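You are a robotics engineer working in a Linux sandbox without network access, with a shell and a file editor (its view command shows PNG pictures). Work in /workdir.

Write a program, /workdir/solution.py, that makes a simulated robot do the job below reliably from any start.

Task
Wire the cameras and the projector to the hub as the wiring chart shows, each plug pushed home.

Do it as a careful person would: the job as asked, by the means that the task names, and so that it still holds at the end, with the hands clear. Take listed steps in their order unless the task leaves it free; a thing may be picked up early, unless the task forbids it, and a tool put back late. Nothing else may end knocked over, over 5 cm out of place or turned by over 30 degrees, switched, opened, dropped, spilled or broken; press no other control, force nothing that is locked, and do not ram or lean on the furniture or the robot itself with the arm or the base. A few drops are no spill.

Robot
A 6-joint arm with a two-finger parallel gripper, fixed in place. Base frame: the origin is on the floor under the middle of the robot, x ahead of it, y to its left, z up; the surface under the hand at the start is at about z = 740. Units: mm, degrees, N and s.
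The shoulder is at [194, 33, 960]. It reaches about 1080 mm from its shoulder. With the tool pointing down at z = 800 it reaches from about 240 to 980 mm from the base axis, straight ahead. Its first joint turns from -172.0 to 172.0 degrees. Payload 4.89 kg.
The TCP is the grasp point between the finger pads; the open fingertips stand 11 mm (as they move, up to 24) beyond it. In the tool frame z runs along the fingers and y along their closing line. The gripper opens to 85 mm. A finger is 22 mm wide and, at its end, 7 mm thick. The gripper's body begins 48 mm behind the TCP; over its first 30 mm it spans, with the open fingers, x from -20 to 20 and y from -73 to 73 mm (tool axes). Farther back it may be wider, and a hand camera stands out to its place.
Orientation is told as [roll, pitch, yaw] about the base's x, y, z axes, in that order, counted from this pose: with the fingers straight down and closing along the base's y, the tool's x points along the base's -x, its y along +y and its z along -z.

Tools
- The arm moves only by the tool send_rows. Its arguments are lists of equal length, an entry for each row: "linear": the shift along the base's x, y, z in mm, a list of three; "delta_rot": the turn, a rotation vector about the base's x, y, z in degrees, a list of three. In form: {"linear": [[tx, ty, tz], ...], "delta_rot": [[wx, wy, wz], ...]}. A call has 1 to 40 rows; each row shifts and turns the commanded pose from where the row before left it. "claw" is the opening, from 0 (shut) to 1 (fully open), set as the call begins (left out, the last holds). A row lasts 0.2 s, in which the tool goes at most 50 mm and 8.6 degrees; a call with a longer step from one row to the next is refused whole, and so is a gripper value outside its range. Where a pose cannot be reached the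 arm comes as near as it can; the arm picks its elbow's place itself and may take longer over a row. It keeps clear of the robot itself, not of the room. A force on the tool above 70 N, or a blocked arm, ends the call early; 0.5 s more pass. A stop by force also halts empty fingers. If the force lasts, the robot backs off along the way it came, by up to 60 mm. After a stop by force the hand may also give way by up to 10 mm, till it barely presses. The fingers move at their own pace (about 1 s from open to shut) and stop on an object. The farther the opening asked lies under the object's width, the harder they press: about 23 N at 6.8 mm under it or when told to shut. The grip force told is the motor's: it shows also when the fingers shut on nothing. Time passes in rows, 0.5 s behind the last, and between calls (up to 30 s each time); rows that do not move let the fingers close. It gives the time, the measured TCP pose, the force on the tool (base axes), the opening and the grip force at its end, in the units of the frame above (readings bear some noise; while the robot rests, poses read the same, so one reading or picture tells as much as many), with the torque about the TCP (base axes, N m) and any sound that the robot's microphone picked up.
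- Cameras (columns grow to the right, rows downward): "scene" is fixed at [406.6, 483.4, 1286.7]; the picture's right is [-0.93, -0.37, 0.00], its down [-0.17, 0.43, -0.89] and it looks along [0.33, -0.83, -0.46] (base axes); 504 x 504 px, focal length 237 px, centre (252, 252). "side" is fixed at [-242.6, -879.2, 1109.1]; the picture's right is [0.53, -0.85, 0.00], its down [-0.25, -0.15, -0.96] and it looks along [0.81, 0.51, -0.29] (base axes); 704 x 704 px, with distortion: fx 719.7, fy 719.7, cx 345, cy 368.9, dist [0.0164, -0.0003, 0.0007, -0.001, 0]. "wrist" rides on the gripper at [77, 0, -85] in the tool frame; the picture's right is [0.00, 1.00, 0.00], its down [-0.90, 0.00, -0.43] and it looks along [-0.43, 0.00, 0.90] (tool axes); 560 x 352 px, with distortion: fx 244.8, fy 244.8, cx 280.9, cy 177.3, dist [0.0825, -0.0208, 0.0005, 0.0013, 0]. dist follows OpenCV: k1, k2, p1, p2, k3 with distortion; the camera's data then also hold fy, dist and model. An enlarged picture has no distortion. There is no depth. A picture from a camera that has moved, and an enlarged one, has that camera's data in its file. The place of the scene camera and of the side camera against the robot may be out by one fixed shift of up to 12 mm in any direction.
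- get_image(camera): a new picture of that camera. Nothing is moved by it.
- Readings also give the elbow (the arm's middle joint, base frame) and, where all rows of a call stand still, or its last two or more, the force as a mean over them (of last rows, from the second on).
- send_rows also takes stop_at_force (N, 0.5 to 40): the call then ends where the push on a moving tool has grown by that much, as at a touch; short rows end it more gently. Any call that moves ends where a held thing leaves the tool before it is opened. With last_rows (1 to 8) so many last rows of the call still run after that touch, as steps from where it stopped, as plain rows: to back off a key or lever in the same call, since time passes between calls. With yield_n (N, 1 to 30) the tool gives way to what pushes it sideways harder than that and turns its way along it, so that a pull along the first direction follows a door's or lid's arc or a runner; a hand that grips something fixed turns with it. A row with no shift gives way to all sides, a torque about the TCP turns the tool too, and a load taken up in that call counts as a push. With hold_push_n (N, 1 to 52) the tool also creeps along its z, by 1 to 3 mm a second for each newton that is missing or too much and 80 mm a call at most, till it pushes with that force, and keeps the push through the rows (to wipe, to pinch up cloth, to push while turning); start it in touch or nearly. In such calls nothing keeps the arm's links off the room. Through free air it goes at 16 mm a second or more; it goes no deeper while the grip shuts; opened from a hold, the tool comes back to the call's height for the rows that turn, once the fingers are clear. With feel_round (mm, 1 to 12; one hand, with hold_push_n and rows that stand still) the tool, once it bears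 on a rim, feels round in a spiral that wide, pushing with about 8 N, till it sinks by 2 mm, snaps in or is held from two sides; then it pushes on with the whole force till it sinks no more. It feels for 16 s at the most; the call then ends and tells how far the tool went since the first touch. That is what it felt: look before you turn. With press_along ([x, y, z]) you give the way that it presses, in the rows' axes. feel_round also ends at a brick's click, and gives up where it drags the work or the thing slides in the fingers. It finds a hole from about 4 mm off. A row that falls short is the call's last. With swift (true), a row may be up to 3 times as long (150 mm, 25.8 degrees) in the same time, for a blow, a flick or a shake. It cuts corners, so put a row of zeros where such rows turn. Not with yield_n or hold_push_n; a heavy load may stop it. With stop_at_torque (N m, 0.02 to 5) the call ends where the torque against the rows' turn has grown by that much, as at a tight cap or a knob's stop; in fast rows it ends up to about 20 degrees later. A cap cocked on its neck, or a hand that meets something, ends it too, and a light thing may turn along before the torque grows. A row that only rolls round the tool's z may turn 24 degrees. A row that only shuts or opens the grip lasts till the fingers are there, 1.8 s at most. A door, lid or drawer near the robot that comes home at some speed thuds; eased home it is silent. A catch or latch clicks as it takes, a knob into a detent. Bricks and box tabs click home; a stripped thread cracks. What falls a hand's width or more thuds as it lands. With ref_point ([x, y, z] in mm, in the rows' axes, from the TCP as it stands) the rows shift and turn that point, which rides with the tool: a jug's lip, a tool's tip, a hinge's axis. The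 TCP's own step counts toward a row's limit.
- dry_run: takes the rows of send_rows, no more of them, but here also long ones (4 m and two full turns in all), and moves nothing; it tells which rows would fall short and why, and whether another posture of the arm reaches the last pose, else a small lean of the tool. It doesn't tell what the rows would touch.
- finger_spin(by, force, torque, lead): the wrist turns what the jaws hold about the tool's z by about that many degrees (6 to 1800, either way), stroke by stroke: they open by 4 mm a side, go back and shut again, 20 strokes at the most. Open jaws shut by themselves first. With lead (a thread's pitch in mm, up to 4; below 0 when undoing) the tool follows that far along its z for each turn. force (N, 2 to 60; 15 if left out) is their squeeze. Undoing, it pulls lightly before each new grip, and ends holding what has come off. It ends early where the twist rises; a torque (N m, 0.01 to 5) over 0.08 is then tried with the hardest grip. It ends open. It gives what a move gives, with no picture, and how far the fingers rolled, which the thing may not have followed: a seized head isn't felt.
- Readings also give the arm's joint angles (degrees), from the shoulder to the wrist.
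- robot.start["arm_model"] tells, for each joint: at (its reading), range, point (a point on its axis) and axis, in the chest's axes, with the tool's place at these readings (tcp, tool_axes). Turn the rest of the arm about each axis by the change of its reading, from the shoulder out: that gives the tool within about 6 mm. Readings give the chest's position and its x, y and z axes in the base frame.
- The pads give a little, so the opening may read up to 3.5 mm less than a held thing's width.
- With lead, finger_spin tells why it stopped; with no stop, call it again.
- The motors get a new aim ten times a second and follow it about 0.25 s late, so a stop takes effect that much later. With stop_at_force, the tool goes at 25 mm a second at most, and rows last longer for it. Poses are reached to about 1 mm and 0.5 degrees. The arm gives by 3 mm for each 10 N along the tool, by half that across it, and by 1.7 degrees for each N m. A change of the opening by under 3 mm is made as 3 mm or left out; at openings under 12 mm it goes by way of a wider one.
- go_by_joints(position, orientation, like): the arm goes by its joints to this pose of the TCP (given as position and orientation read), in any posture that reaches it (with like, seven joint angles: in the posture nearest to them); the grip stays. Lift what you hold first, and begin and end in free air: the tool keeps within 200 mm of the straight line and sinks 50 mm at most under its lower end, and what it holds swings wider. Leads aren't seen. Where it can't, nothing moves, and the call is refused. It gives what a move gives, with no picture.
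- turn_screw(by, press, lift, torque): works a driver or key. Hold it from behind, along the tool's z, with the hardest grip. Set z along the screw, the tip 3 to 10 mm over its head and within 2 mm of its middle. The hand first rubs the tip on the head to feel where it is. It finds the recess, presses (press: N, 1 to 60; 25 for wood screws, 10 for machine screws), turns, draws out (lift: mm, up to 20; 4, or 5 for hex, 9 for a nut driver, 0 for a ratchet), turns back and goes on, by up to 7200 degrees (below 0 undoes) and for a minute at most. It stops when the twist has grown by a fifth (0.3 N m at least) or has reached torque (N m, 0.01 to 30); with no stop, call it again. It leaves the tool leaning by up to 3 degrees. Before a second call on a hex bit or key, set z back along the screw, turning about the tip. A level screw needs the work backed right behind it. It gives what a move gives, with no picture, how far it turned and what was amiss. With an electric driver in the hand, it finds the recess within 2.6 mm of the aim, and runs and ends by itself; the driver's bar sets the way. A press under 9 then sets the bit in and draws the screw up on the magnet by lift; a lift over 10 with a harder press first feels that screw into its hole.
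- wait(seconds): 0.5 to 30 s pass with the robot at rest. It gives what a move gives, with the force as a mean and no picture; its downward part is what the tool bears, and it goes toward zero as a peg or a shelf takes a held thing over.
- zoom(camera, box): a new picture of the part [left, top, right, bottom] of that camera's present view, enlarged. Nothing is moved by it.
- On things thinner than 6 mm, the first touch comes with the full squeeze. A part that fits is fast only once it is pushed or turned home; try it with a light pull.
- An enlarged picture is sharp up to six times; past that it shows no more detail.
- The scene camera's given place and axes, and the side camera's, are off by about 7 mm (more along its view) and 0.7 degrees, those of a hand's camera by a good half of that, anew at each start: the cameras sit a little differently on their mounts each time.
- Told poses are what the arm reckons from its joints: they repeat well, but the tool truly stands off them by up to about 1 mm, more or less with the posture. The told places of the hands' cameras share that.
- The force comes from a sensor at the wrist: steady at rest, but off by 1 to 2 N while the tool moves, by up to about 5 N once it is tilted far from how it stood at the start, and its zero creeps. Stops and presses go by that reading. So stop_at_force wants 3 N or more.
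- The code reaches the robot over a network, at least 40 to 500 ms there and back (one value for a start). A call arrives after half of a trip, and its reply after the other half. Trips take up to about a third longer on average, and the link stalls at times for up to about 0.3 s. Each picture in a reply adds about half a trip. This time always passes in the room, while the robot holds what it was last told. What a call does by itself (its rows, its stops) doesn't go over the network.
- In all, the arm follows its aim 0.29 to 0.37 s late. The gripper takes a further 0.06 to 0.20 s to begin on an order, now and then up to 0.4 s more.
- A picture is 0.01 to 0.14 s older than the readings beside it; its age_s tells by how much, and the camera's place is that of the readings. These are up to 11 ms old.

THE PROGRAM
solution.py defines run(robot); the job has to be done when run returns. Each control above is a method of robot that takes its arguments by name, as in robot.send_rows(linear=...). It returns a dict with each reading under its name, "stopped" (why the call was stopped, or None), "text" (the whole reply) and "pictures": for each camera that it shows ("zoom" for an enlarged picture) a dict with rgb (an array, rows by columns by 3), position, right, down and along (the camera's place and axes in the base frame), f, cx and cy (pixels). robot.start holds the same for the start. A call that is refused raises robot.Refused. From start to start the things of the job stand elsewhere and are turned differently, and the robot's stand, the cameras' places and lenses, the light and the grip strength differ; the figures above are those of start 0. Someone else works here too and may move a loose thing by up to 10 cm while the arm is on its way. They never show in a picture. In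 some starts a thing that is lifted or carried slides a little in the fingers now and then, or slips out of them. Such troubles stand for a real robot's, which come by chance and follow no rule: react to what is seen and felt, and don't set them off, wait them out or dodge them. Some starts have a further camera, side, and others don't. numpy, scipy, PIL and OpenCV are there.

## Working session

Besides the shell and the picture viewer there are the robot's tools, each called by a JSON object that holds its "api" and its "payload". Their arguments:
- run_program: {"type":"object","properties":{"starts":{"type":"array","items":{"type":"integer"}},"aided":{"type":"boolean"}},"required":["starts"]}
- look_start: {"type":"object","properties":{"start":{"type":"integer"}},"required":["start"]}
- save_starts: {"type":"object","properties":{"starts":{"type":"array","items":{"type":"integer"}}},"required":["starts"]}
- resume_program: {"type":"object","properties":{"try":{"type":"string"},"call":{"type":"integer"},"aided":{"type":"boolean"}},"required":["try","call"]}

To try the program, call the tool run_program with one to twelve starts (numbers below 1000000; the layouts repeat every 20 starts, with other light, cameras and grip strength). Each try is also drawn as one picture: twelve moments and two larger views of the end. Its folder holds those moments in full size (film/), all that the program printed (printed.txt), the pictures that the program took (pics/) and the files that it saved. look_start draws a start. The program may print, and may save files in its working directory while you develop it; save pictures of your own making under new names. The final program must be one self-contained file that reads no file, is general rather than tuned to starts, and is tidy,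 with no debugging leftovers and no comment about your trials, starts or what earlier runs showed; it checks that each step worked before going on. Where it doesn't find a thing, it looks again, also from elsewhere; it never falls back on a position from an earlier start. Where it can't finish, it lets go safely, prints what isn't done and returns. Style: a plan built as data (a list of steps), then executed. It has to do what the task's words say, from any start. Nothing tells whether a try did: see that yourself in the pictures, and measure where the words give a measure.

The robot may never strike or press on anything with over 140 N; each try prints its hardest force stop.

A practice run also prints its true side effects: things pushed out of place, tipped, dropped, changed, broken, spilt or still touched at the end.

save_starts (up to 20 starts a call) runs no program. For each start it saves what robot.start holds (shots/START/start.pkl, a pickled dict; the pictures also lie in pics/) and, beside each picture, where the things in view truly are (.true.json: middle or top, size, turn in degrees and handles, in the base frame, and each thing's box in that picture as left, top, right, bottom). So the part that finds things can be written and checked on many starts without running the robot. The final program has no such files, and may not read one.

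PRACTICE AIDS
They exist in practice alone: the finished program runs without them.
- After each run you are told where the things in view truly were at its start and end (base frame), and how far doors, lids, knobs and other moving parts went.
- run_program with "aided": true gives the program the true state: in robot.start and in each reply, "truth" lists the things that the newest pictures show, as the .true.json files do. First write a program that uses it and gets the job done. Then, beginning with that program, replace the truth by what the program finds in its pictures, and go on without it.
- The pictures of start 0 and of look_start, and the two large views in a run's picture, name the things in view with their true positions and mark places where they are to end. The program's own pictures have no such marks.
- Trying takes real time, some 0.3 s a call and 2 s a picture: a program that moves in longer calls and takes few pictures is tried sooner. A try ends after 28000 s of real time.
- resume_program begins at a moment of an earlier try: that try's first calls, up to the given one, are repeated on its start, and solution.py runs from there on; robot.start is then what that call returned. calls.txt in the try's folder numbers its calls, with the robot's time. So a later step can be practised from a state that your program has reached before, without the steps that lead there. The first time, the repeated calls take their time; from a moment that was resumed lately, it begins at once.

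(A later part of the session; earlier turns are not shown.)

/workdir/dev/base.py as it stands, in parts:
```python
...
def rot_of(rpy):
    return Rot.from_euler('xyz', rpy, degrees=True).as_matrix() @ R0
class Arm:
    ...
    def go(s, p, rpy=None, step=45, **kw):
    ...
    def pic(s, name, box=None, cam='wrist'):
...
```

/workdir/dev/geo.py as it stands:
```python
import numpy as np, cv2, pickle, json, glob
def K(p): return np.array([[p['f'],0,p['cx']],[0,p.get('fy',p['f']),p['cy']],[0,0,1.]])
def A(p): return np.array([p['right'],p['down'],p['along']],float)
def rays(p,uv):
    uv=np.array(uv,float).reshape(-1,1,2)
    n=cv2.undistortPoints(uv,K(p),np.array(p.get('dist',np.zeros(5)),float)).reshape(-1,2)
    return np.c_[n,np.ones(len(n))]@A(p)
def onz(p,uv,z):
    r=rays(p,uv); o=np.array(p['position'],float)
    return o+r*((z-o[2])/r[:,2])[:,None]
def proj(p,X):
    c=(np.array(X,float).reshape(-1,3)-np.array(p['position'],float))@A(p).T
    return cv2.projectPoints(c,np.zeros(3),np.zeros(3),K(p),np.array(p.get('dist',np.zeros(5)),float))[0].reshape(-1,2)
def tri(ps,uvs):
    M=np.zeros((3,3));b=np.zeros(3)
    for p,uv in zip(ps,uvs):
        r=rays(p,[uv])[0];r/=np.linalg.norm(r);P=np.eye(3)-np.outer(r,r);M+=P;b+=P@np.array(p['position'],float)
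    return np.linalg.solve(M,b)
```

```bash
cd /workdir && cat > dev/mont.py <<'EOF'
import sys, cv2, numpy as np, os
out=sys.argv[1]; cols=int(sys.argv[2]); fs=sys.argv[3:]
sc=float(os.environ.get('S',1))
ims=[]
for f in fs:
    im=cv2.imread(f); im=cv2.resize(im,None,fx=sc,fy=sc,interpolation=cv2.INTER_CUBIC if sc>1 else cv2.INTER_AREA)
    cv2.putText(im,os.path.basename(f)[:-4],(3,13),0,0.45,(0,0,255),1); ims.append(im)
H=max(i.shape[0] for i in ims); W=max(i.shape[1] for i in ims)
ims=[np.pad(i,((0,H-i.shape[0]),(0,W-i.shape[1]),(0,0))) for i in ims]
while len(ims)%cols: ims.append(np.zeros_like(ims[0]))
cv2.imwrite(out,np.vstack([np.hstack(ims[i:i+cols]) for i in range(0,len(ims),cols)]))
EOF
ls runs/002_start0 runs/002_start0/*/ | head -80; head -30 runs/002_start0/printed.txt; cd runs/002_start0; python3 ../../dev/mont.py ../../pics/m.png 3 over.png f1.png f3.png z0.png z1.png z2.png z3.png z4.png w.png wz.png w2.png w2z.png
```

```text
runs/002_start0:
calls.txt
f0.pkl
f0.png
f1.pkl
f1.png
f2.pkl
f2.png
f3.pkl
f3.png
f4.pkl
f4.png
film
film.png
over.pkl
over.png
pics
printed.txt
solution.py
w.pkl
w.png
w2.pkl
w2.png
w2z.pkl
w2z.png
wz.pkl
wz.png
z0.pkl
z0.png
z1.pkl
z1.png
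z2.pkl
z2.png
z3.pkl
z3.png
z4.pkl
z4.png

runs/002_start0/film/:
00_0s.png
01_0s.png
02_6s.png
03_6s.png
04_12s.png
05_12s.png
06_18s.png
07_18s.png
08_23s.png
09_23s.png
10_24s.png
11_24s.png

runs/002_start0/pics/:
000_scene.json
000_scene.png
000_side.json
000_side.png
000_wrist.json
000_wrist.png
002_wrist.json
002_wrist.png
004_wrist.json
004_wrist.png
005_zoom.json
005_zoom.png
008_wrist.json
008_wrist.png
009_zoom.json
009_zoom.png
011_wrist.json
011_wrist.png
012_zoom.json
012_zoom.png
014_wrist.json
014_wrist.png
015_zoom.json
015_zoom.png
018_wrist.json
018_wrist.png
019_zoom.json
go [ 501.8 -545.3  980. ] [0, 0, -44.0] -> [502.0, -545.0, 979.7] [-0.1, 0.3, -44.0] [0.5, -0.4, 0.0] 85.3 None [-61.9, 30.0, 0.0, 75.6, 105.4, 90.1, -17.9] t 2.0 [] 0.9
pic over (352, 560, 3) {'position': array([ 447. , -491.6, 1064.5]), 'f': 244.8, 'cx': 280.9, 'cy': 177.3} 0.9
taken
go [ 327.9 -711.   830. ] [0, 0, -44.0] -> [327.6, -711.9, 829.7] [0.1, 0.2, -43.9] [0.0, -0.5, 0.2] 85.3 None [-79.5, 45.6, 0.0, 72.5, 117.9, 90.0, -35.7] t 4.3 [] 1.2
pic f0 (352, 560, 3) {'position': array([ 271.8, -658.6,  914.7]), 'f': 244.8, 'cx': 280.9, 'cy': 177.3} 0.6
pic z0 (350, 560, 3) {'position': array([ 272.1, -658.4,  914.6]), 'f': 540.2, 'cx': 282.3, 'cy': 169.1} 0.5
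go [ 446.  -588.7  830. ] [0, 0, -44.0] -> [445.7, -588.7, 830.2] [-0.1, 0.1, -43.9] [0.4, -0.3, 0.0] 85.3 None [-67.7, 38.8, 0.0, 85.1, 123.9, 90.2, -23.8] t 6.2 [] 0.7
pic f1 (352, 560, 3) {'position': array([ 390.5, -535.4,  914.9]), 'f': 244.8, 'cx': 280.9, 'cy': 177.3} 0.5
pic z1 (350, 560, 3) {'position': array([ 390.3, -535.6,  914.8]), 'f': 540.2, 'cx': 282.3, 'cy': 169.1} 0.4
go [ 543.3 -488.   830. ] [0, 0, -44.0] -> [543.2, -487.9, 830.2] [-0.1, 0.2, -43.9] [0.0, -0.2, -0.4] 85.3 None [-56.5, 36.9, 0.0, 88.6, 125.4, 90.1, -12.6] t 8.1 [] 0.7
pic f2 (352, 560, 3) {'position': array([ 488. , -434.2,  914.8]), 'f': 244.8, 'cx': 280.9, 'cy': 177.3} 0.6
pic z2 (350, 560, 3) {'position': array([ 487.8, -434.3,  914.8]), 'f': 540.2, 'cx': 282.3, 'cy': 169.1} 0.4
go [ 633.6 -394.5  830. ] [0, 0, -44.0] -> [633.7, -394.6, 829.7] [0.0, 0.2, -43.8] [0.6, -0.8, -0.3] 85.3 None [-45.6, 38.0, 0.0, 86.7, 124.5, 90.0, -1.8] t 10.7 [] 1.3
pic f3 (352, 560, 3) {'position': array([ 578. , -340.9,  914.5]), 'f': 244.8, 'cx': 280.9, 'cy': 177.3} 0.6
pic z3 (350, 560, 3) {'position': array([ 578. , -340.9,  914.5]), 'f': 540.2, 'cx': 282.3, 'cy': 169.1} 0.4
go [ 696.1 -329.8  830. ] [0, 0, -44.0] -> [695.0, -330.5, 829.9] [-0.1, 0.2, -43.9] [0.2, -0.8, -0.1] 85.3 None [-38.3, 40.3, 0.0, 82.5, 122.5, 90.1, 5.6] t 12.4 [] 0.6
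pic f4 (352, 560, 3) {'position': array([ 639.8, -277.1,  914.8]), 'f': 244.8, 'cx': 280.9, 'cy': 177.3} 0.6
pic z4 (350, 560, 3) {'position': array([ 639.7, -277.3,  914.8]), 'f': 540.2, 'cx': 282.3, 'cy': 169.1} 0.4
2.21 times; it has an f, cx and cy of its own
go [ 667. -132.  900.] [0, 0, 53] -> [667.4, -132.6, 900.3] [-0.2, 0.0, 53.0] [0.1, -0.8, 0.0] 85.3 None [-24.8, 24.0, 0.0, 97.7, 121.9, 90.0, -77.8] t 17.0 [] 1.8
go [ 667. -132.  800.] [0, 0, 53] -> [667.8, -132.5, 799.6] [-0.1, 0.0, 53.0] [0.3, -0.5, 0.0] 85.3 None [-24.7, 32.6, 0.0, 102.2, 134.9, 90.0, -77.7] t 18.3 [] 0.5
pic w (352, 560, 3) {'position': array([ 621.3, -193.3,  884.5]), 'f': 244.8, 'cx': 280.9, 'cy': 177.3} 0.6
pic wz (350, 560, 3) {'position': array([ 621.2, -193.3,  884.5]), 'f': 620.5, 'cx': 282.4, 'cy': 69.0} 0.4
go [697. -92. 830.] [0, 0, -100] -> [697.8, -91.8, 830.1] [0.1, 0.0, -100.0] [0.2, -0.8, 0.0] 85.3 None [-20.2, 32.2, 0.0, 97.1, 129.4, 90.0, 79.8] t 23.4 [] 2.2
pic w2 (352, 560, 3) {'position': array([710.4, -16.2, 914.7]), 'f': 244.8, 'cx': 280.9, 'cy': 177.3} 0.6
pic w2z (350, 560, 3) {'position': array([710.3, -16.4, 914.8]), 'f': 434.8, 'cx': 281.8, 'cy': 136.2} 0.4
```

View /workdir/pics/m.png

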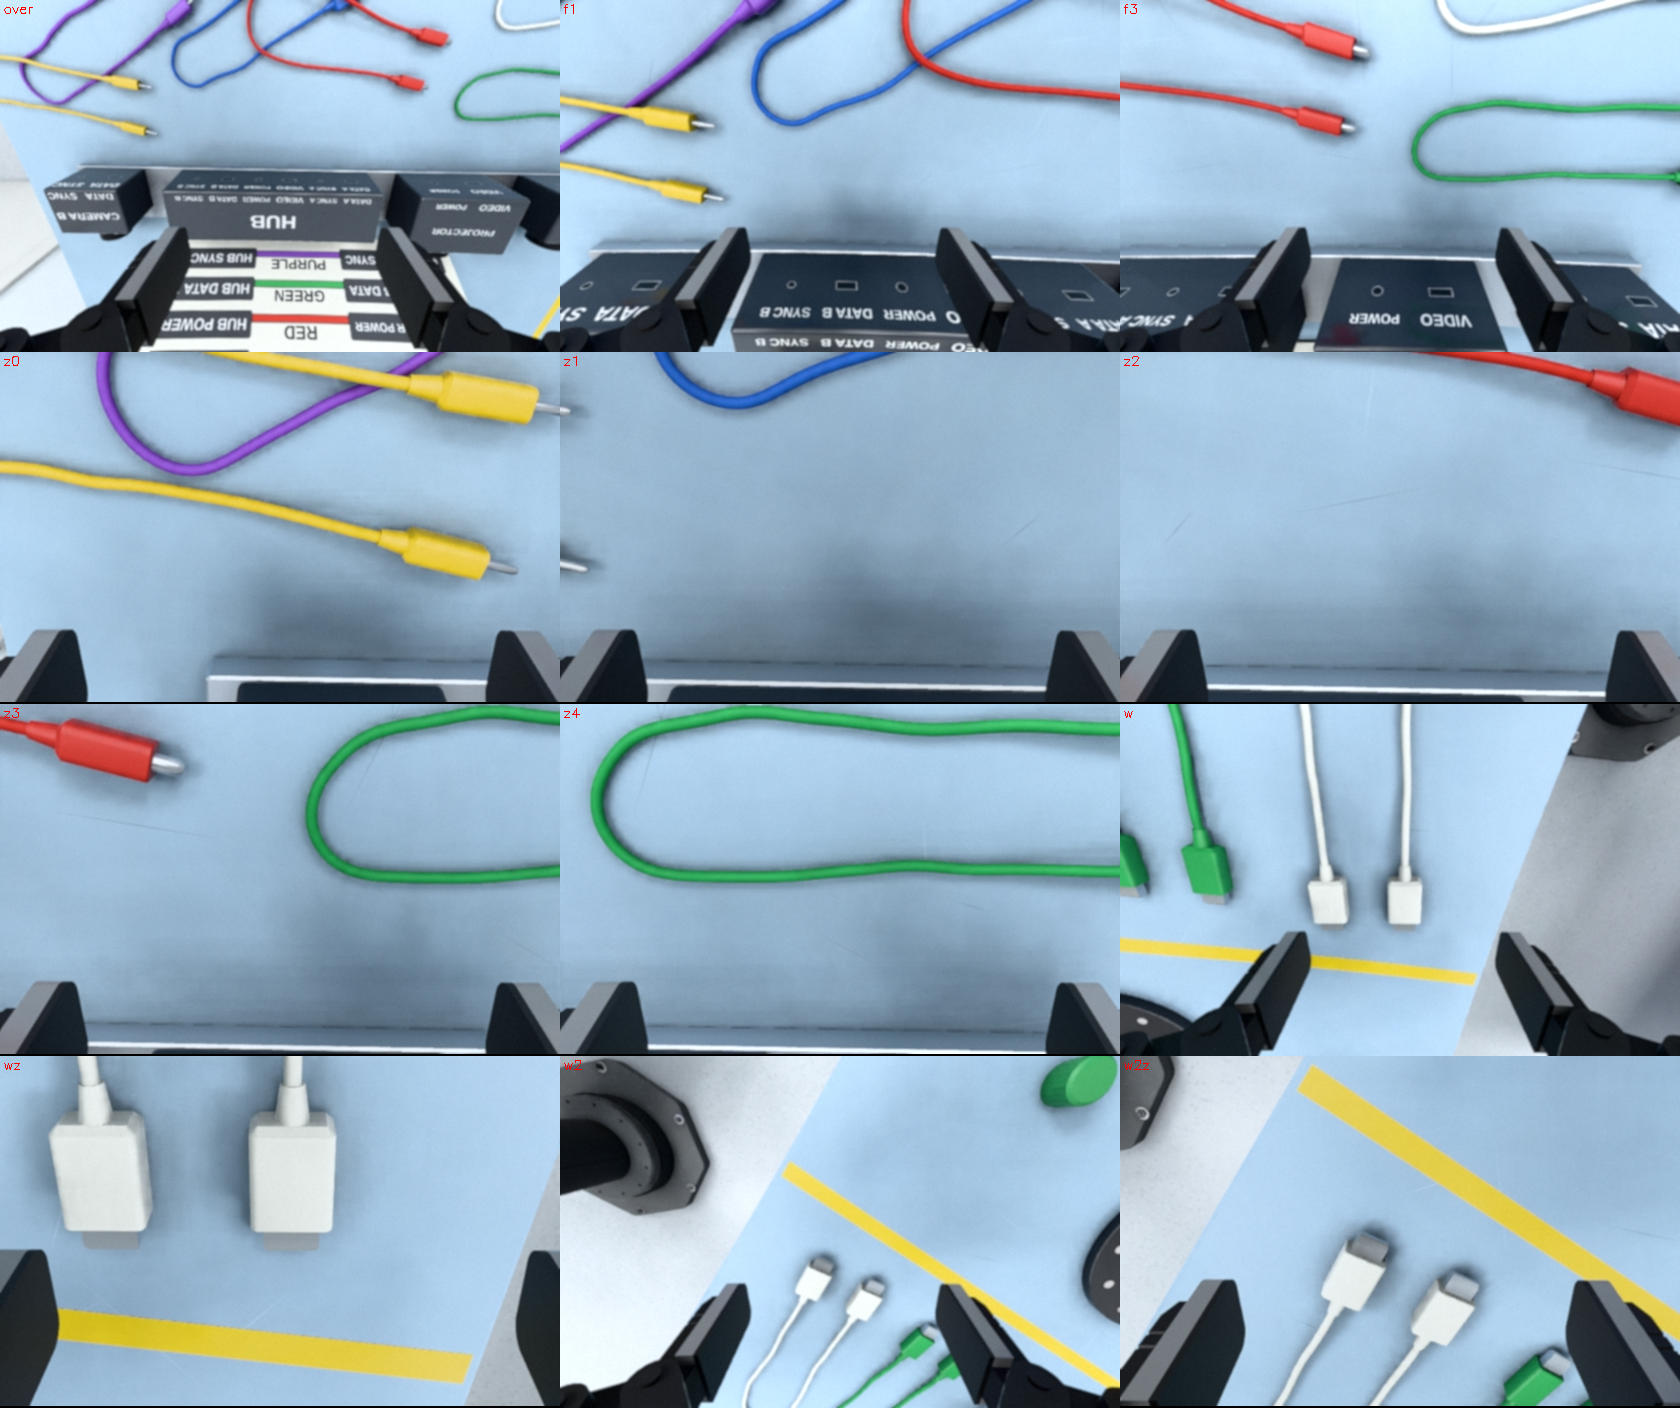

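```bash
cd /workdir && sed -i "s/^        print('pic'.*$//; s/^        print('go'.*$/        if s.last['stopped'] or kw.get('stop_at_force') or getattr(s,'v',0): print('go', np.round(p,1), '->', s.last['position'], s.last['orientation'], s.last['contact_force'], s.last['torque'], s.last['grip_width'], s.last['stopped'])/" dev/base.py && cat dev/base.py > solution.py && cat >> solution.py <<'EOF'
def run(robot):
    a = Arm(robot)
    yaw=-44.
    n=np.array([np.cos(np.radians(yaw)),np.sin(np.radians(yaw)),0]); l=np.array([-n[1],n[0],0])
    c=np.array([545,-587,0.])
    a.go(c-60*n+[0,0,980],[0,0,yaw], claw=1.0)
    for i,s in enumerate([-240,-150,-90,-30,30,90,200,290]):
        a.go(c+s*l-40*n+[0,0,815],[0,-30,yaw])
        a.pic(f'f{i}')
        r=a.pic(f'z{i}',[160,120,400,270])
    a.go([667,-132,900],[0,0,-100])
    for nm,p,y in (('w',[667,-132],-37),('g',[744,-215],-44),('r',[545,-366],-59),('y',[342,-640],-53)):
        d=np.array([np.cos(np.radians(y+90)),np.sin(np.radians(y+90))])
        a.go([*(p+d*20),850],[0,0,y-90+25])
        a.go([*(p+d*20),785],[0,-25,y-90+25]); r=a.pic(nm)
        P=r['pictures']['wrist']; X=np.array([*(p+d*18),745.5])-P['position']
        u=P['cx']+P['f']*(X@P['right'])/(X@P['along']); v=P['cy']+P['f']*(X@P['down'])/(X@P['along'])
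        a.pic(nm+'z',[int(u-48),int(v-30),int(u+48),int(v+30)])
        a.go([*(p+d*20),850],[0,0,y-90+25])
EOF
```

```text
(no output)
```

{"api": "run_program", "payload": {"starts": [0]}}

```text
start 0: the program ran to its end; ended at 40 s after 46 calls; force stops 0; side effects: none; picture: runs/003_start0/film.png
truly, at the start (base frame, mm): blue lead middle [397.0, -511.0, 743.0]; blue plug middle [408.0, -395.0, 745.0], turned -16.0 degrees; blue plug middle [452.0, -408.0, 745.0], turned -16.0 degrees; yellow lead middle [264.0, -729.0, 743.0]; yellow plug middle [342.0, -640.0, 745.0], turned -53.0 degrees; yellow plug middle [377.0, -681.0, 745.0], turned -59.0 degrees; white lead middle [616.0, -237.0, 743.0]; white plug middle [667.0, -132.0, 746.0], turned -37.0 degrees; white plug middle [704.0, -160.0, 746.0], turned -37.0 degrees; red lead middle [459.0, -445.0, 747.0]; red plug middle [545.0, -366.0, 746.0], turned -59.0 degrees; red plug middle [568.0, -405.0, 746.0], turned -59.0 degrees; green lead middle [681.0, -313.0, 743.0]; green plug middle [744.0, -215.0, 745.0], turned -44.0 degrees; green plug middle [777.0, -246.0, 745.0], turned -44.0 degrees; purple lead middle [291.0, -647.0, 743.0]
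truly, at the end (base frame, mm): blue lead middle [397.0, -511.0, 743.0]; blue plug middle [408.0, -395.0, 745.0], turned -16.0 degrees; blue plug middle [452.0, -408.0, 745.0], turned -16.0 degrees; yellow lead middle [264.0, -729.0, 743.0]; yellow plug middle [342.0, -640.0, 745.0], turned -53.0 degrees; yellow plug middle [377.0, -681.0, 745.0], turned -59.0 degrees; white lead middle [616.0, -237.0, 743.0]; white plug middle [667.0, -132.0, 746.0], turned -37.0 degrees; white plug middle [704.0, -160.0, 746.0], turned -37.0 degrees; red lead middle [459.0, -445.0, 747.0]; red plug middle [545.0, -366.0, 746.0], turned -59.0 degrees; red plug middle [568.0, -405.0, 746.0], turned -59.0 degrees; green lead middle [681.0, -313.0, 743.0]; green plug middle [744.0, -215.0, 745.0], turned -44.0 degrees; green plug middle [777.0, -246.0, 745.0], turned -44.0 degrees; purple lead middle [291.0, -647.0, 743.0]
```

```bash
cd /workdir/runs/003_start0; cat printed.txt; python3 ../../dev/mont.py ../../pics/m.png 3 f3.png z0.png z2.png z3.png z4.png z6.png z7.png wz.png gz.png rz.png yz.png w.png
```

```text
(no output)
```

View /workdir/pics/m.png

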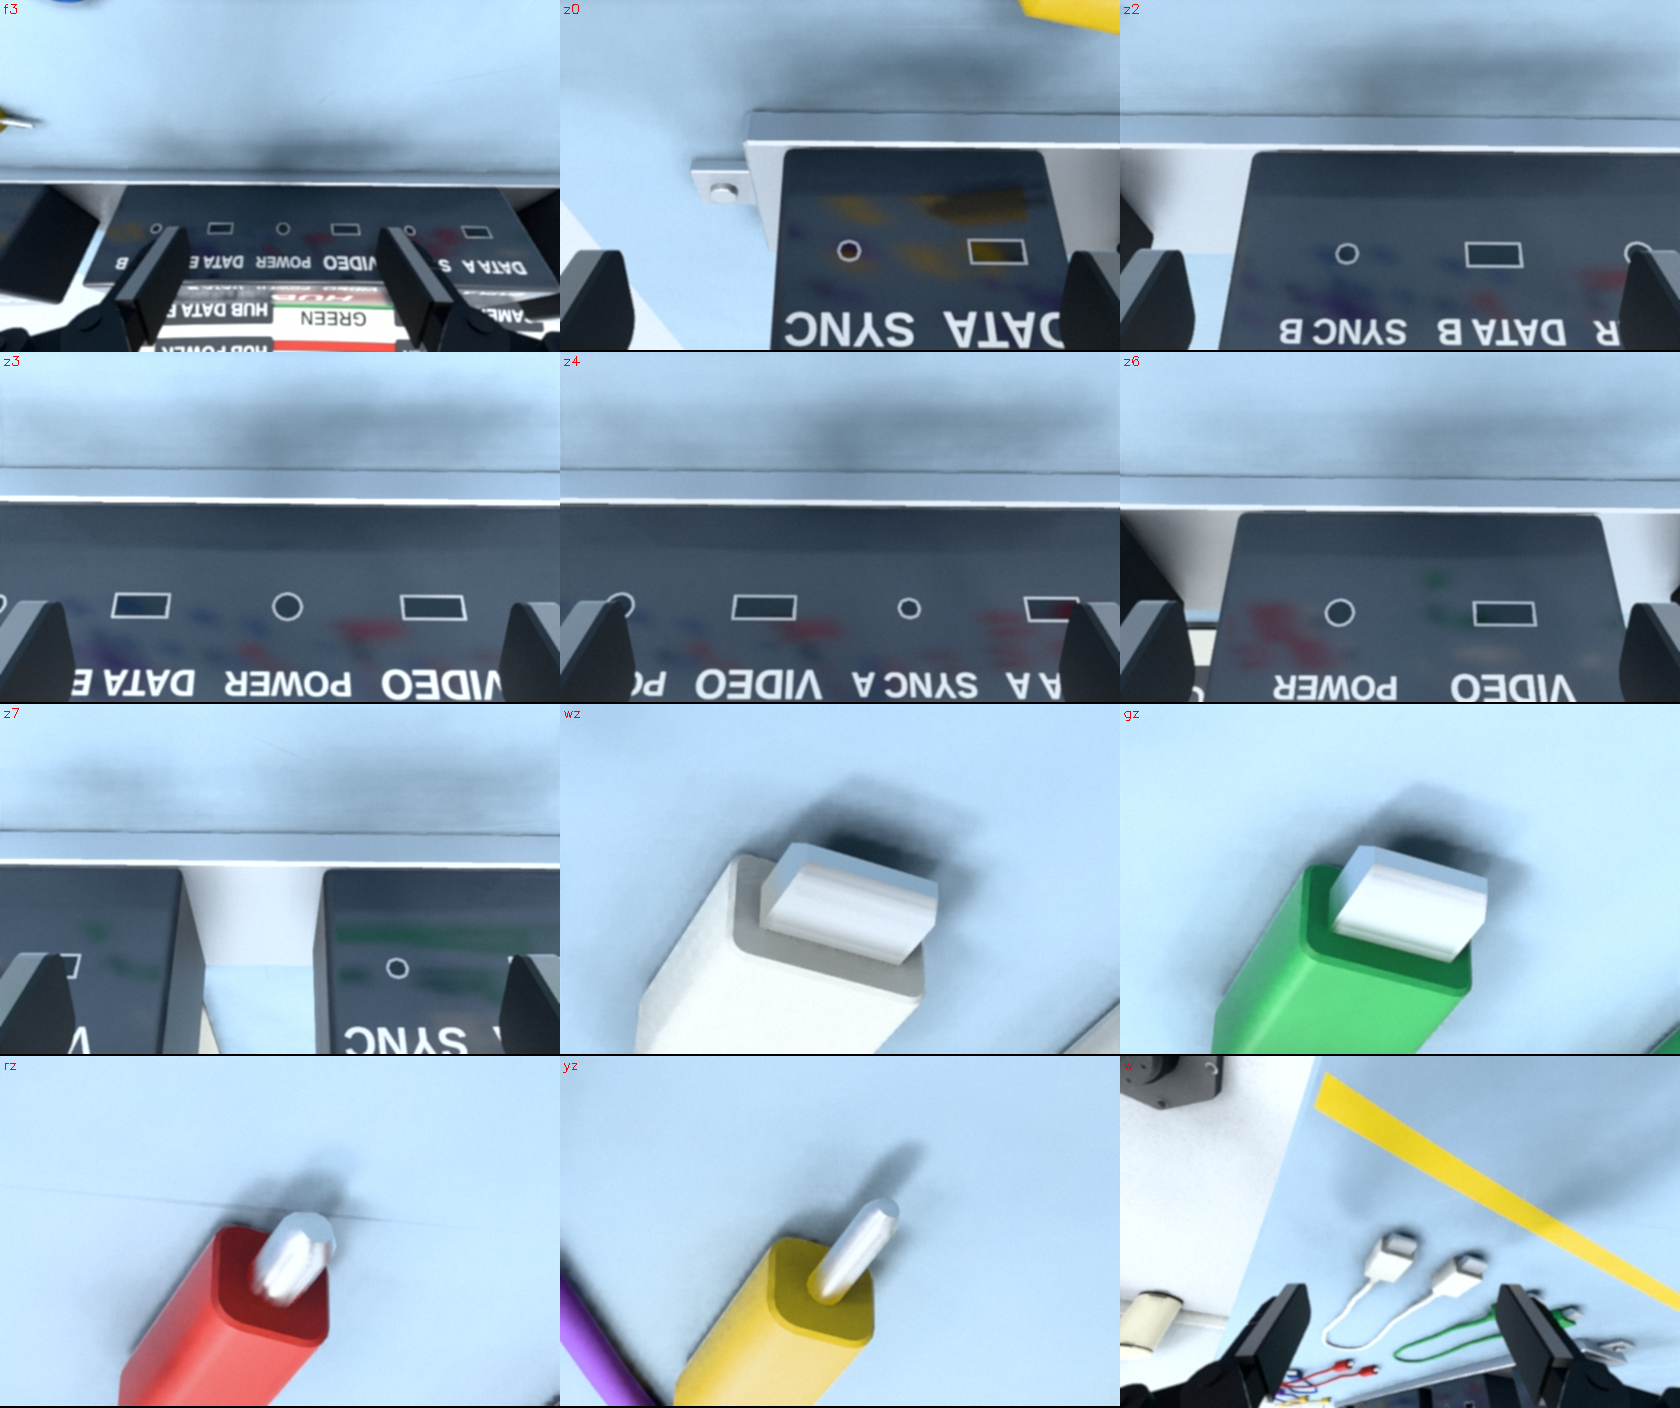

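```bash
cd /workdir; cat > dev/m1.py <<'EOF'
import sys; sys.path.insert(0,'dev')
from geo import *
from scipy import ndimage as ni
D='runs/003_start0/'
def rings(p):
    g=p['rgb'].astype(np.float32).min(2)
    th=g-cv2.morphologyEx(g,cv2.MORPH_OPEN,np.ones((7,7)))
    m=th>35
    f=ni.binary_fill_holes(m); lab,n=ni.label(f); out=[]
    for i in range(1,n+1):
        a=lab==i
        hole=(a&~m).sum()
        if hole>100 and a.sum()<3000 and hole>0.4*a.sum():
            ys,xs=np.nonzero(a); out.append((xs.mean(),ys.mean(),np.ptp(xs),np.ptp(ys)))
    return sorted(out)
P={}
for i in range(8):
    p=pickle.load(open(D+f'z{i}.pkl','rb')); P[i]=p
    print(i,np.round(rings(p),1).tolist())
R={i:rings(P[i]) for i in P}
print(tri([P[2],P[3]],[R[2][1][:2],R[3][0][:2]]))
print(tri([P[3],P[4]],[R[3][2][:2],R[4][0][:2]]))
print(tri([P[1],P[2]],[R[1][-1][:2],R[2][0][:2]]))
EOF
python3 dev/m1.py
```

```text
0 [[288.8, 250.3, 24.0, 22.0], [436.9, 251.2, 61.0, 27.0]]
1 [[458.2, 251.8, 24.0, 22.0]]
2 [[226.7, 253.4, 24.0, 21.0], [373.3, 254.5, 59.0, 27.0]]
3 [[140.8, 253.1, 61.0, 26.0], [287.1, 254.3, 32.0, 29.0], [432.6, 255.1, 68.0, 26.0]]
4 [[203.8, 255.2, 66.0, 26.0], [348.9, 256.0, 24.0, 22.0]]
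5 [[123.3, 256.8, 24.0, 22.0], [267.4, 257.7, 56.0, 26.0]]
6 [[219.4, 260.2, 31.0, 28.0], [384.0, 261.5, 65.0, 25.0]]
7 [[397.1, 263.9, 23.0, 22.0]]
[ 492.1354009  -628.25120737  790.31395416]
[ 546.85912413 -575.26163497  789.89399374]
[ 465.40455892 -655.06761428  790.35503048]
```

```bash
cd /workdir; cat >> dev/m1.py <<'EOF'
a=tri([P[1],P[2]],[R[1][-1][:2],R[2][0][:2]]); b=tri([P[4],P[5]],[R[4][1][:2],R[5][0][:2]])
l=(b-a); print(np.linalg.norm(l),l); l[2]=0; l/=np.linalg.norm(l); n=np.array([l[1],-l[0],0]); print('n yaw',np.degrees(np.arctan2(n[1],n[0])))
def onface(p,uv,off=0):
    r=rays(p,[uv])[0]; o=np.array(p['position']); t=((a-o)@n+off)/(r@n); X=o+t*r; return (X-a)@l, X[2]
for i in P:
    print(i,[np.round(onface(P[i],r[:2]),1).tolist()+[round(onface(P[i],(r[0]+r[2]/2,r[1]))[0]-onface(P[i],(r[0]-r[2]/2,r[1]))[0],1),round(onface(P[i],(r[0],r[1]+r[3]/2))[1]-onface(P[i],(r[0],r[1]-r[3]/2))[1],1)] for r in R[i]])
# rectified face
S=np.arange(500,-200,-0.4); Z=np.arange(850,730,-0.4)
ss,zz=np.meshgrid(S,Z); X=a[None,None]*[1,1,0]+ss[...,None]*l+zz[...,None]*[0,0,1]
F=[pickle.load(open(D+f'f{i}.pkl','rb')) for i in range(8)]
out=np.zeros(ss.shape+(3,),np.uint8); best=np.full(ss.shape,1e9)
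for p in F:
    uv=proj(p,X.reshape(-1,3)).reshape(*ss.shape,2).astype(np.float32)
    im=cv2.remap(p['rgb'],uv[...,0],uv[...,1],cv2.INTER_CUBIC)
    d=np.abs(ss-(np.array(p['position'])-a)@l); m=d<best; out[m]=im[m]; best[m]=d[m]
out=out[:,:,::-1].copy()
for s in range(-200,500,50): cv2.putText(out,str(s),(int((500-s)/0.4),295),0,0.4,(0,0,255)); cv2.line(out,(int((500-s)/0.4),280),(int((500-s)/0.4),300),(0,0,255))
for z in range(740,850,10): cv2.putText(out,'- '+str(z),(0,int((850-z)/0.4)+3),0,0.35,(0,0,255))
# top
p=pickle.load(open('runs/002_start0/over.pkl','rb'))
N=np.arange(140,-30,-0.4); ss,nn=np.meshgrid(S,N); X=a[None,None]*[1,1,0]+ss[...,None]*l+nn[...,None]*n+np.array([0,0,820])
uv=proj(p,X.reshape(-1,3)).reshape(*ss.shape,2).astype(np.float32)
im=cv2.remap(p['rgb'],uv[...,0],uv[...,1],cv2.INTER_CUBIC)[:,:,::-1].copy()
for z in range(-20,140,20): cv2.putText(im,'- '+str(z),(0,int((140-z)/0.4)+3),0,0.35,(0,0,255))
cv2.imwrite('pics/m.png',np.vstack([im,out]))
EOF
python3 dev/m1.py | tail -10
```

```text
152.19132580033602 [108.12771361 107.09990869  -0.45470476]
n yaw -45.27361002936206
0 [[-133.9, 790.6, np.float64(6.1), np.float64(6.0)], [-96.1, 790.6, np.float64(15.7), np.float64(7.4)]]
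1 [[-0.0, 790.6, np.float64(6.2), np.float64(6.0)]]
2 [[-0.0, 790.1, np.float64(6.2), np.float64(5.7)], [37.9, 790.2, np.float64(15.3), np.float64(7.4)]]
3 [[37.8, 790.2, np.float64(15.7), np.float64(7.2)], [75.7, 790.3, np.float64(8.3), np.float64(8.0)], [113.8, 790.3, np.float64(17.9), np.float64(7.2)]]
4 [[114.1, 790.0, np.float64(17.2), np.float64(7.2)], [152.2, 790.0, np.float64(6.3), np.float64(6.1)]]
5 [[152.2, 789.8, np.float64(6.3), np.float64(6.1)], [190.2, 789.8, np.float64(14.9), np.float64(7.3)]]
6 [[288.1, 789.6, np.float64(8.3), np.float64(7.9)], [332.4, 789.7, np.float64(17.6), np.float64(7.1)]]
7 [[426.2, 789.5, np.float64(6.3), np.float64(6.3)]]
```

View /workdir/pics/m.png

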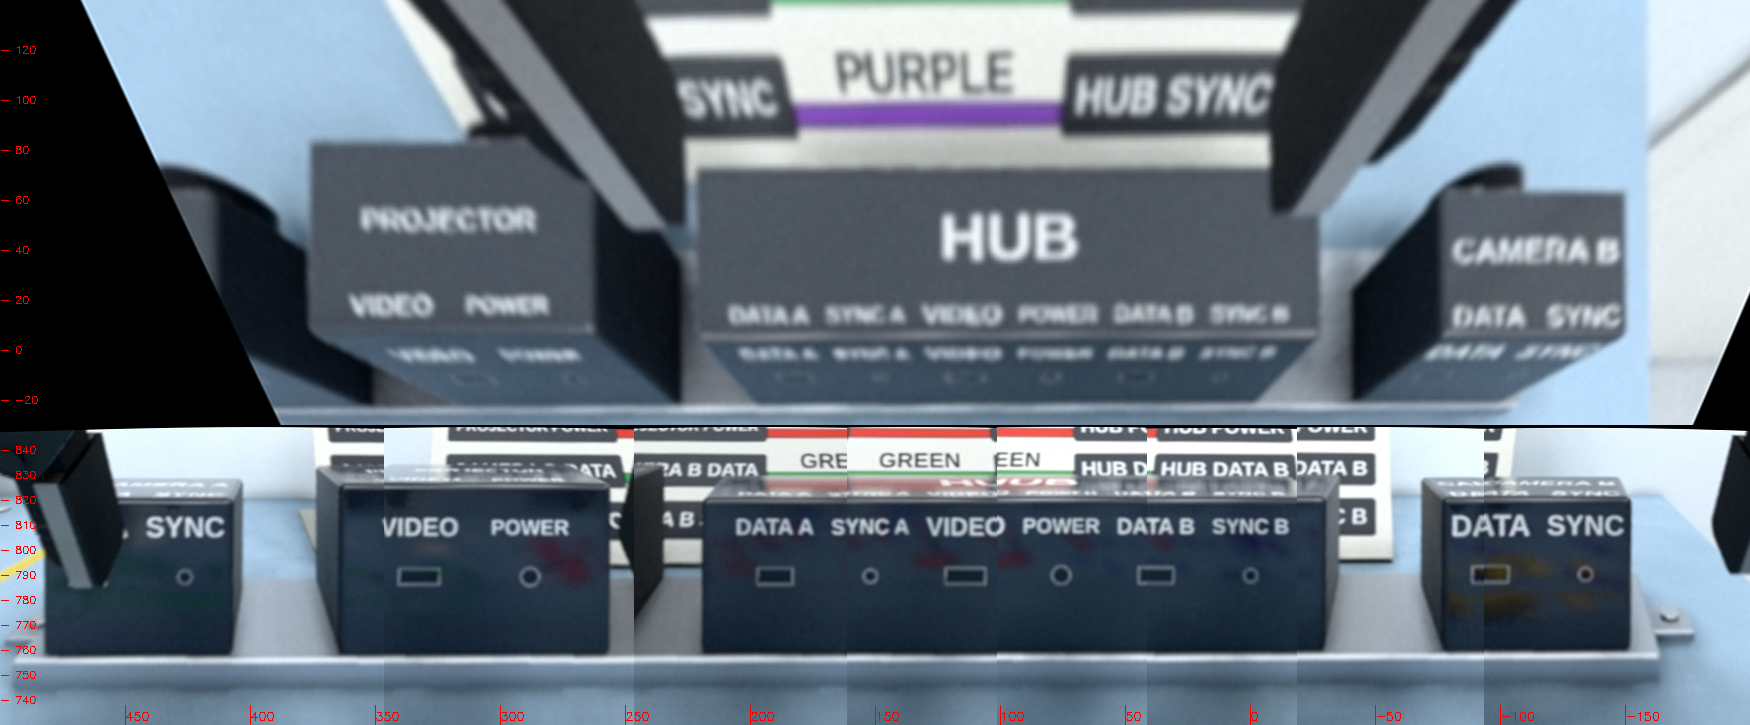

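```bash
cd /workdir && cat dev/base.py > solution.py && cat >> solution.py <<'EOF'
def run(robot):
    a = Arm(robot)
    yaw=-45.3
    n=np.array([np.cos(np.radians(yaw)),np.sin(np.radians(yaw)),0]); l=np.array([-n[1],n[0],0])
    c=np.array([465.4,-655.07,0.])+95*l
    a.go(c-60*n+[0,0,980],[0,0,yaw], claw=1.0)
    i=0
    for ds,dn,z,roll,pitch,dy in [(0,-60,880,0,-30,0),(0,-40,815,0,-30,0),(30,-50,820,0,-30,-30),(-30,-50,820,0,-30,30),(0,-30,810,0,0,0),(0,-50,840,20,-20,0),(0,-50,840,-20,-20,0),(0,-60,830,0,-45,0)]:
        a.go(c+ds*l+dn*n+[0,0,z],[roll,pitch,yaw+dy])
        robot.wait(seconds=0.5)
        r=a.pic(f'f{i}')
        P=r['pictures']['wrist']; X=c+[0,0,788]-P['position']
        u=P['cx']+P['f']*(X@P['right'])/(X@P['along']); v=P['cy']+P['f']*(X@P['down'])/(X@P['along'])
        v=min(v,352-70)
        a.pic(f'z{i}',[int(u-110),int(v-69),int(u+110),int(v+69)]); i+=1
    a.go([667,-132,900],[0,0,-45])
    for nm,p,y in (('w',[667,-132],-37),('g',[744,-215],-44),('r',[545,-366],-59),('y',[342,-640],-53),('p',[290,-530],-15)):
        d=np.array([np.cos(np.radians(y)),np.sin(np.radians(y))])
        a.go([*(p+d*77),850],[0,0,y])
        a.go([*(p+d*77),790],[0,0,y]); robot.wait(seconds=0.5)
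        a.pic(nm+'z',[281-80,10,281+80,110])
        a.go([*(p+d*77),850],[0,0,y])
    a.go([500,-400,900],[0,0,-45])
    for k,w in enumerate([1.0,0.45,0.2,0.0]):
        a.go([500,-400,900],[0,0,-45],claw=w); robot.wait(seconds=1); a.pic(f'c{k}')
EOF
```

```text
(no output)
```

{"api": "run_program", "payload": {"starts": [0]}}

```text
start 0: the program ran to its end; ended at 74 s after 72 calls; force stops 0; side effects: none; picture: runs/004_start0/film.png
truly, at the start (base frame, mm): blue lead middle [397.0, -511.0, 743.0]; blue plug middle [408.0, -395.0, 745.0], turned -16.0 degrees; blue plug middle [452.0, -408.0, 745.0], turned -16.0 degrees; yellow lead middle [264.0, -729.0, 743.0]; yellow plug middle [342.0, -640.0, 745.0], turned -53.0 degrees; yellow plug middle [377.0, -681.0, 745.0], turned -59.0 degrees; white lead middle [616.0, -237.0, 743.0]; white plug middle [667.0, -132.0, 746.0], turned -37.0 degrees; white plug middle [704.0, -160.0, 746.0], turned -37.0 degrees; red lead middle [459.0, -445.0, 747.0]; red plug middle [545.0, -366.0, 746.0], turned -59.0 degrees; red plug middle [568.0, -405.0, 746.0], turned -59.0 degrees; green lead middle [681.0, -313.0, 743.0]; green plug middle [744.0, -215.0, 745.0], turned -44.0 degrees; green plug middle [777.0, -246.0, 745.0], turned -44.0 degrees; purple lead middle [291.0, -647.0, 743.0]
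truly, at the end (base frame, mm): blue lead middle [397.0, -511.0, 743.0]; blue plug middle [408.0, -395.0, 745.0], turned -16.0 degrees; blue plug middle [452.0, -408.0, 745.0], turned -16.0 degrees; yellow lead middle [264.0, -729.0, 743.0]; yellow plug middle [342.0, -640.0, 745.0], turned -53.0 degrees; yellow plug middle [377.0, -681.0, 745.0], turned -59.0 degrees; white lead middle [616.0, -237.0, 743.0]; white plug middle [667.0, -132.0, 746.0], turned -37.0 degrees; white plug middle [704.0, -160.0, 746.0], turned -37.0 degrees; red lead middle [459.0, -445.0, 747.0]; red plug middle [545.0, -366.0, 746.0], turned -59.0 degrees; red plug middle [568.0, -405.0, 746.0], turned -59.0 degrees; green lead middle [681.0, -313.0, 743.0]; green plug middle [744.0, -215.0, 745.0], turned -44.0 degrees; green plug middle [777.0, -246.0, 745.0], turned -44.0 degrees; purple lead middle [291.0, -647.0, 743.0]
```

```bash
cd /workdir; cat > dev/m2.py <<'EOF'
import sys; sys.path.insert(0,'dev')
from geo import *
from scipy import ndimage as ni
from scipy.optimize import least_squares
from scipy.spatial.transform import Rotation as Rot
from base import rot_of
D='runs/004_start0/'
def rings(p):
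    g=p['rgb'].astype(np.float32).min(2)
    th=g-cv2.morphologyEx(g,cv2.MORPH_OPEN,np.ones((7,7)))
    m=th>30
    f=ni.binary_fill_holes(m); lab,n=ni.label(f); out=[]
    for i,sl in enumerate(ni.find_objects(lab)):
        a=lab==i+1
        hole=(a&~m).sum()
        if hole>40 and a.sum()<3000 and hole>0.3*a.sum():
            ys,xs=np.nonzero(a); out.append((xs.mean(),ys.mean()))
    return np.array(out)
P=[pickle.load(open(D+f'z{i}.pkl','rb')) for i in range(8)]
def socks(x):
    yaw=np.radians(x[3]); n=np.array([np.cos(yaw),np.sin(yaw),0]); l=np.array([-n[1],n[0],0])
    return x[:3]+np.arange(6)[:,None]*38*l
x0=np.array([465.4,-655.07,790,-45.3,0,0,0,0,0,0])
obs=[]
for i,p in enumerate(P):
    r=rings(p); q=proj(p,socks(x0))
    for k in range(6):
        if len(r):
            d=np.linalg.norm(r-q[k],axis=1)
            if d.min()<22: obs.append((i,k,r[d.argmin()]))
    T=rot_of(p['rpy']); print(i,np.round((p['position']-np.array(p['tcp']))@T,2),np.round(A(p)@T,4)[2],[o[1] for o in obs if o[0]==i])
def cor(p,x):
    q=dict(p); a=A(p); q['position']=p['position']+x[4:7]@a
    q['right'],q['down'],q['along']=Rot.from_rotvec(x[7:10],degrees=True).as_matrix()@a
    return q
def res(x):
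    return np.concatenate([proj(cor(P[i],x),socks(x)[k])[0]-uv for i,k,uv in obs])
s=least_squares(res,x0); print(np.round(s.x,2)); r=s.fun.reshape(-1,2); print(np.round(r,1).tolist())
print('sd',np.round(np.sqrt(np.diag(np.linalg.inv(s.jac.T@s.jac)))*r.std(),2))
ims=[]
for nm,c,y,h in (('w',[667,-132],-37,12),('g',[744,-215],-44,11),('r',[545,-366],-59,12),('y',[342,-640],-53,11),('p',[290,-530],-15,11)):
    p=cor(pickle.load(open(D+nm+'z.pkl','rb')),s.x)
    d=np.array([np.cos(np.radians(y+90)),np.sin(np.radians(y+90)),0]); e=np.array([-d[1],d[0],0])
    uu,vv=np.meshgrid(np.arange(-35,35,0.125),np.arange(17,-17,-0.125))
    X=np.array([*c,740+h/2])+uu[...,None]*d+vv[...,None]*e
    uv=proj(p,X.reshape(-1,3)).reshape(*uu.shape,2).astype(np.float32)
    im=cv2.remap(p['rgb'],uv[...,0],uv[...,1],cv2.INTER_CUBIC)[:,:,::-1].copy()
    for t in range(-30,35,5): cv2.line(im,(int((t+35)*8),0),(int((t+35)*8),40 if t%10 else 60),(0,0,0)); cv2.putText(im,str(t),(int((t+35)*8),12),0,0.35,(0,0,255))
    for t in range(-15,16,5): cv2.line(im,(0,int((17-t)*8)),(30,int((17-t)*8)),(0,0,0))
    ims.append(im)
ims.append(ims[0]*0)
c=[cv2.imread(D+f'c{k}.png')[80:] for k in (1,2,3)]
cv2.imwrite('pics/m.png',np.vstack([np.hstack(ims[:3]),np.hstack(ims[3:]),np.hstack(c)]))
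EOF
python3 dev/m2.py
```

```text
0 [ 7.756e+01 -5.000e-02 -8.441e+01] [-0.432   0.0012  0.9017] [1, 2, 3, 4]
1 [ 77.59   0.1  -84.08] [-0.4317  0.0013  0.9019] [2, 3, 4]
2 [ 7.720e+01 -7.000e-02 -8.487e+01] [-0.429   0.0015  0.9033] [1, 2, 3, 4]
3 [ 77.12   0.36 -84.81] [-4.306e-01 -8.000e-04  9.026e-01] [1, 2, 3, 4]
4 [ 77.16  -0.2  -84.53] [-0.4315  0.0018  0.9021] [2, 3]
5 [ 76.96  -0.21 -84.45] [-0.4308  0.0026  0.9024] [2, 3, 4]
6 [ 7.717e+01  7.000e-02 -8.459e+01] [-0.4299 -0.      0.9029] [0, 1, 2, 3]
7 [ 76.81   0.1  -84.59] [-0.4328  0.0013  0.9015] [1, 2, 3, 4]
[ 4.6848e+02 -6.5929e+02  7.8515e+02 -4.5000e+01  1.6000e-01 -1.0100e+00
  6.7200e+00 -9.0000e-02  4.6000e-01  6.0000e-02]
[[0.3, -0.0], [0.2, 0.1], [0.4, -0.1], [0.3, -0.0], [-0.8, 0.1], [-0.8, -0.2], [-0.8, 0.1], [-0.2, 0.3], [0.1, -0.0], [-0.4, -0.1], [0.3, -0.3], [0.7, -0.3], [-0.0, -0.3], [0.5, -0.1], [-0.1, -0.1], [0.2, 0.5], [0.8, 0.6], [-0.4, 0.0], [0.0, -0.1], [0.0, 0.1], [-0.4, 0.4], [-0.4, 0.1], [-0.2, 0.0], [-0.6, -0.2], [0.4, 0.0], [0.4, 0.0], [0.2, -0.3], [0.4, -0.1]]
sd [0.12 0.18 0.11 0.1  0.34 0.2  0.09 0.05 0.08 0.06]
```

View /workdir/pics/m.png

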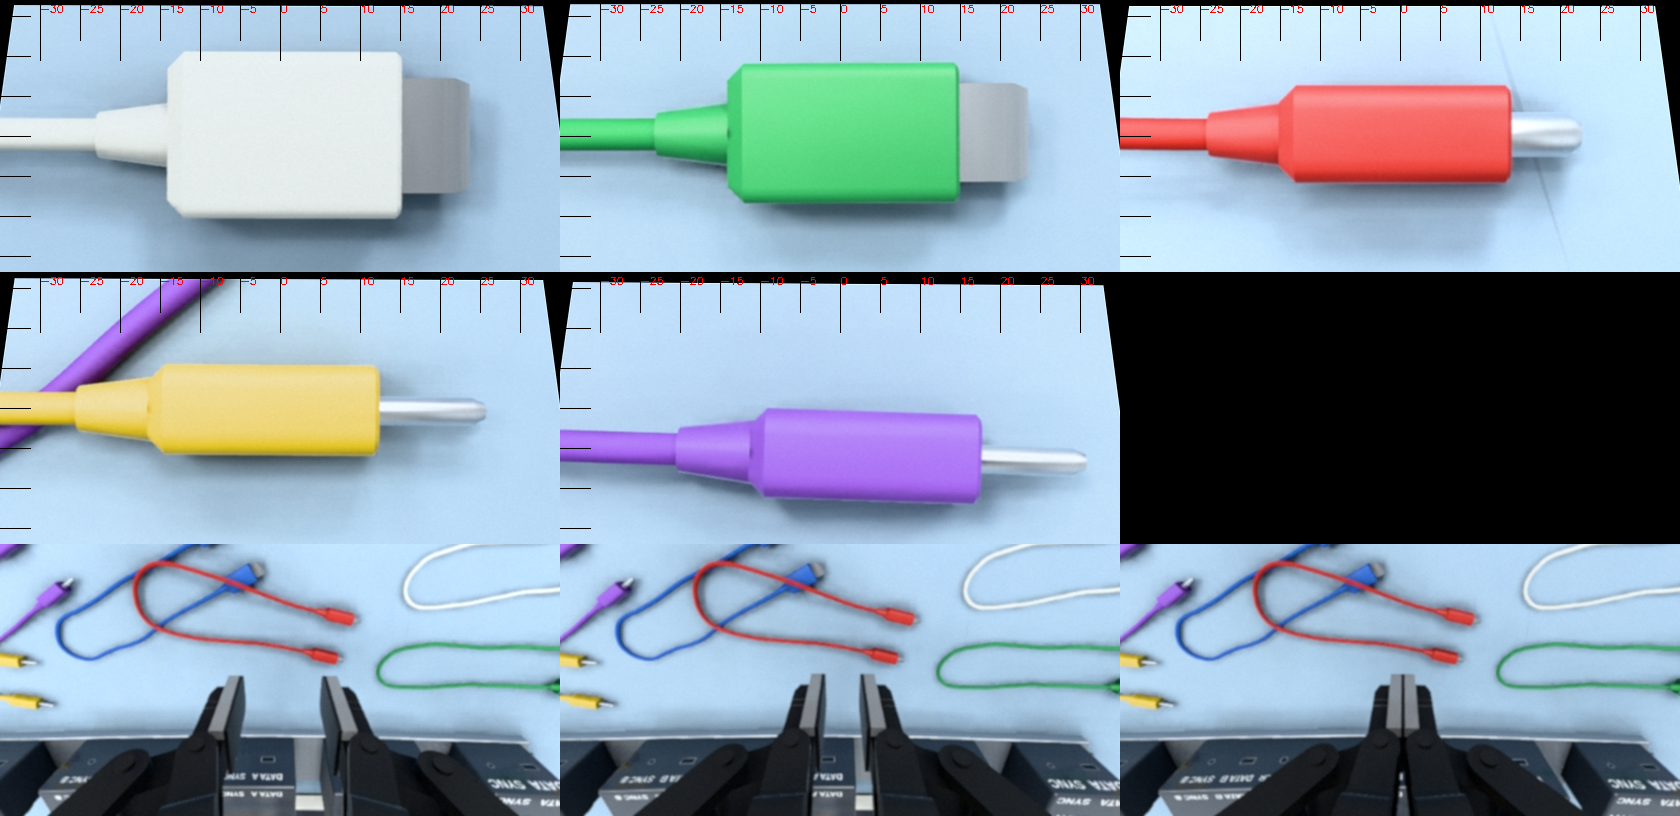

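```bash
cd /workdir && cat >> dev/base.py <<'EOF'
def dirv(y): return np.array([np.cos(np.radians(y)),np.sin(np.radians(y)),0.])
Z=np.array([0,0,1.])
EOF
cat dev/base.py > solution.py && cat >> solution.py <<'EOF'
def run(robot):
    a = Arm(robot)
    yaw=-45.0; n=dirv(yaw); l=dirv(yaw+90)
    S0=np.array([468.48,-659.29,785.15])
    def plugs(col):
        r=robot.get_image(camera='scene')
        return [t for t in r['truth'] if t['name']==col+' plug']
    print(plugs('red'))
    c=np.array([568,-405,0.]); y=31; d=dirv(y)
    g=c-2.5*d
    a.go(g+850*Z,[0,0,y],claw=0.35)
    a.go(g+780*Z); a.pic('pre')
    a.v=1
    a.go(g+755*Z,stop_at_force=4); zt=a.last['position'][2]
    a.go(g+765.5*Z)
    a.go(g+765.5*Z,claw=0); robot.wait(seconds=0.5); a.pic('g0',[221,190,341,300])
    a.go(g+830*Z); a.pic('g1',[221,190,341,300])
    S=S0+76*l+19.5*Z
    a.go(S-60*n+30*Z,[0,0,yaw])
    a.go(S-30*n); print(robot.wait(seconds=0.5)['text']); a.pic('i0',[221,190,341,300]); a.pic('i0f')
    for k in range(27,11,-1):
        a.go(S-k*n,stop_at_force=35)
        r=robot.wait(seconds=0.5); f=np.array(r['contact_force']); p=np.array(r['position'])-S
        print('STEP',k,np.round([p@n,p@l,p[2]],1),np.round([f@n,f@l,f[2]],1),r['torque'],[x for x in (a.last['text']+'\n'+r['text']).split('\n') if 'sound' in x or 'click' in x])
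        if f@n<-33: break
    a.pic('i1',[221,190,341,300])
    a.go(S-16*n)
    a.go(S-16*n,claw=0.3); a.go(S-16*n+40*Z); a.pic('i2',[221,190,341,300])
    a.go(S-120*n+200*Z,claw=1); a.pic('o1'); a.pic('s1',cam='side')
    print(plugs('red'))
EOF
```

```text
(no output)
```

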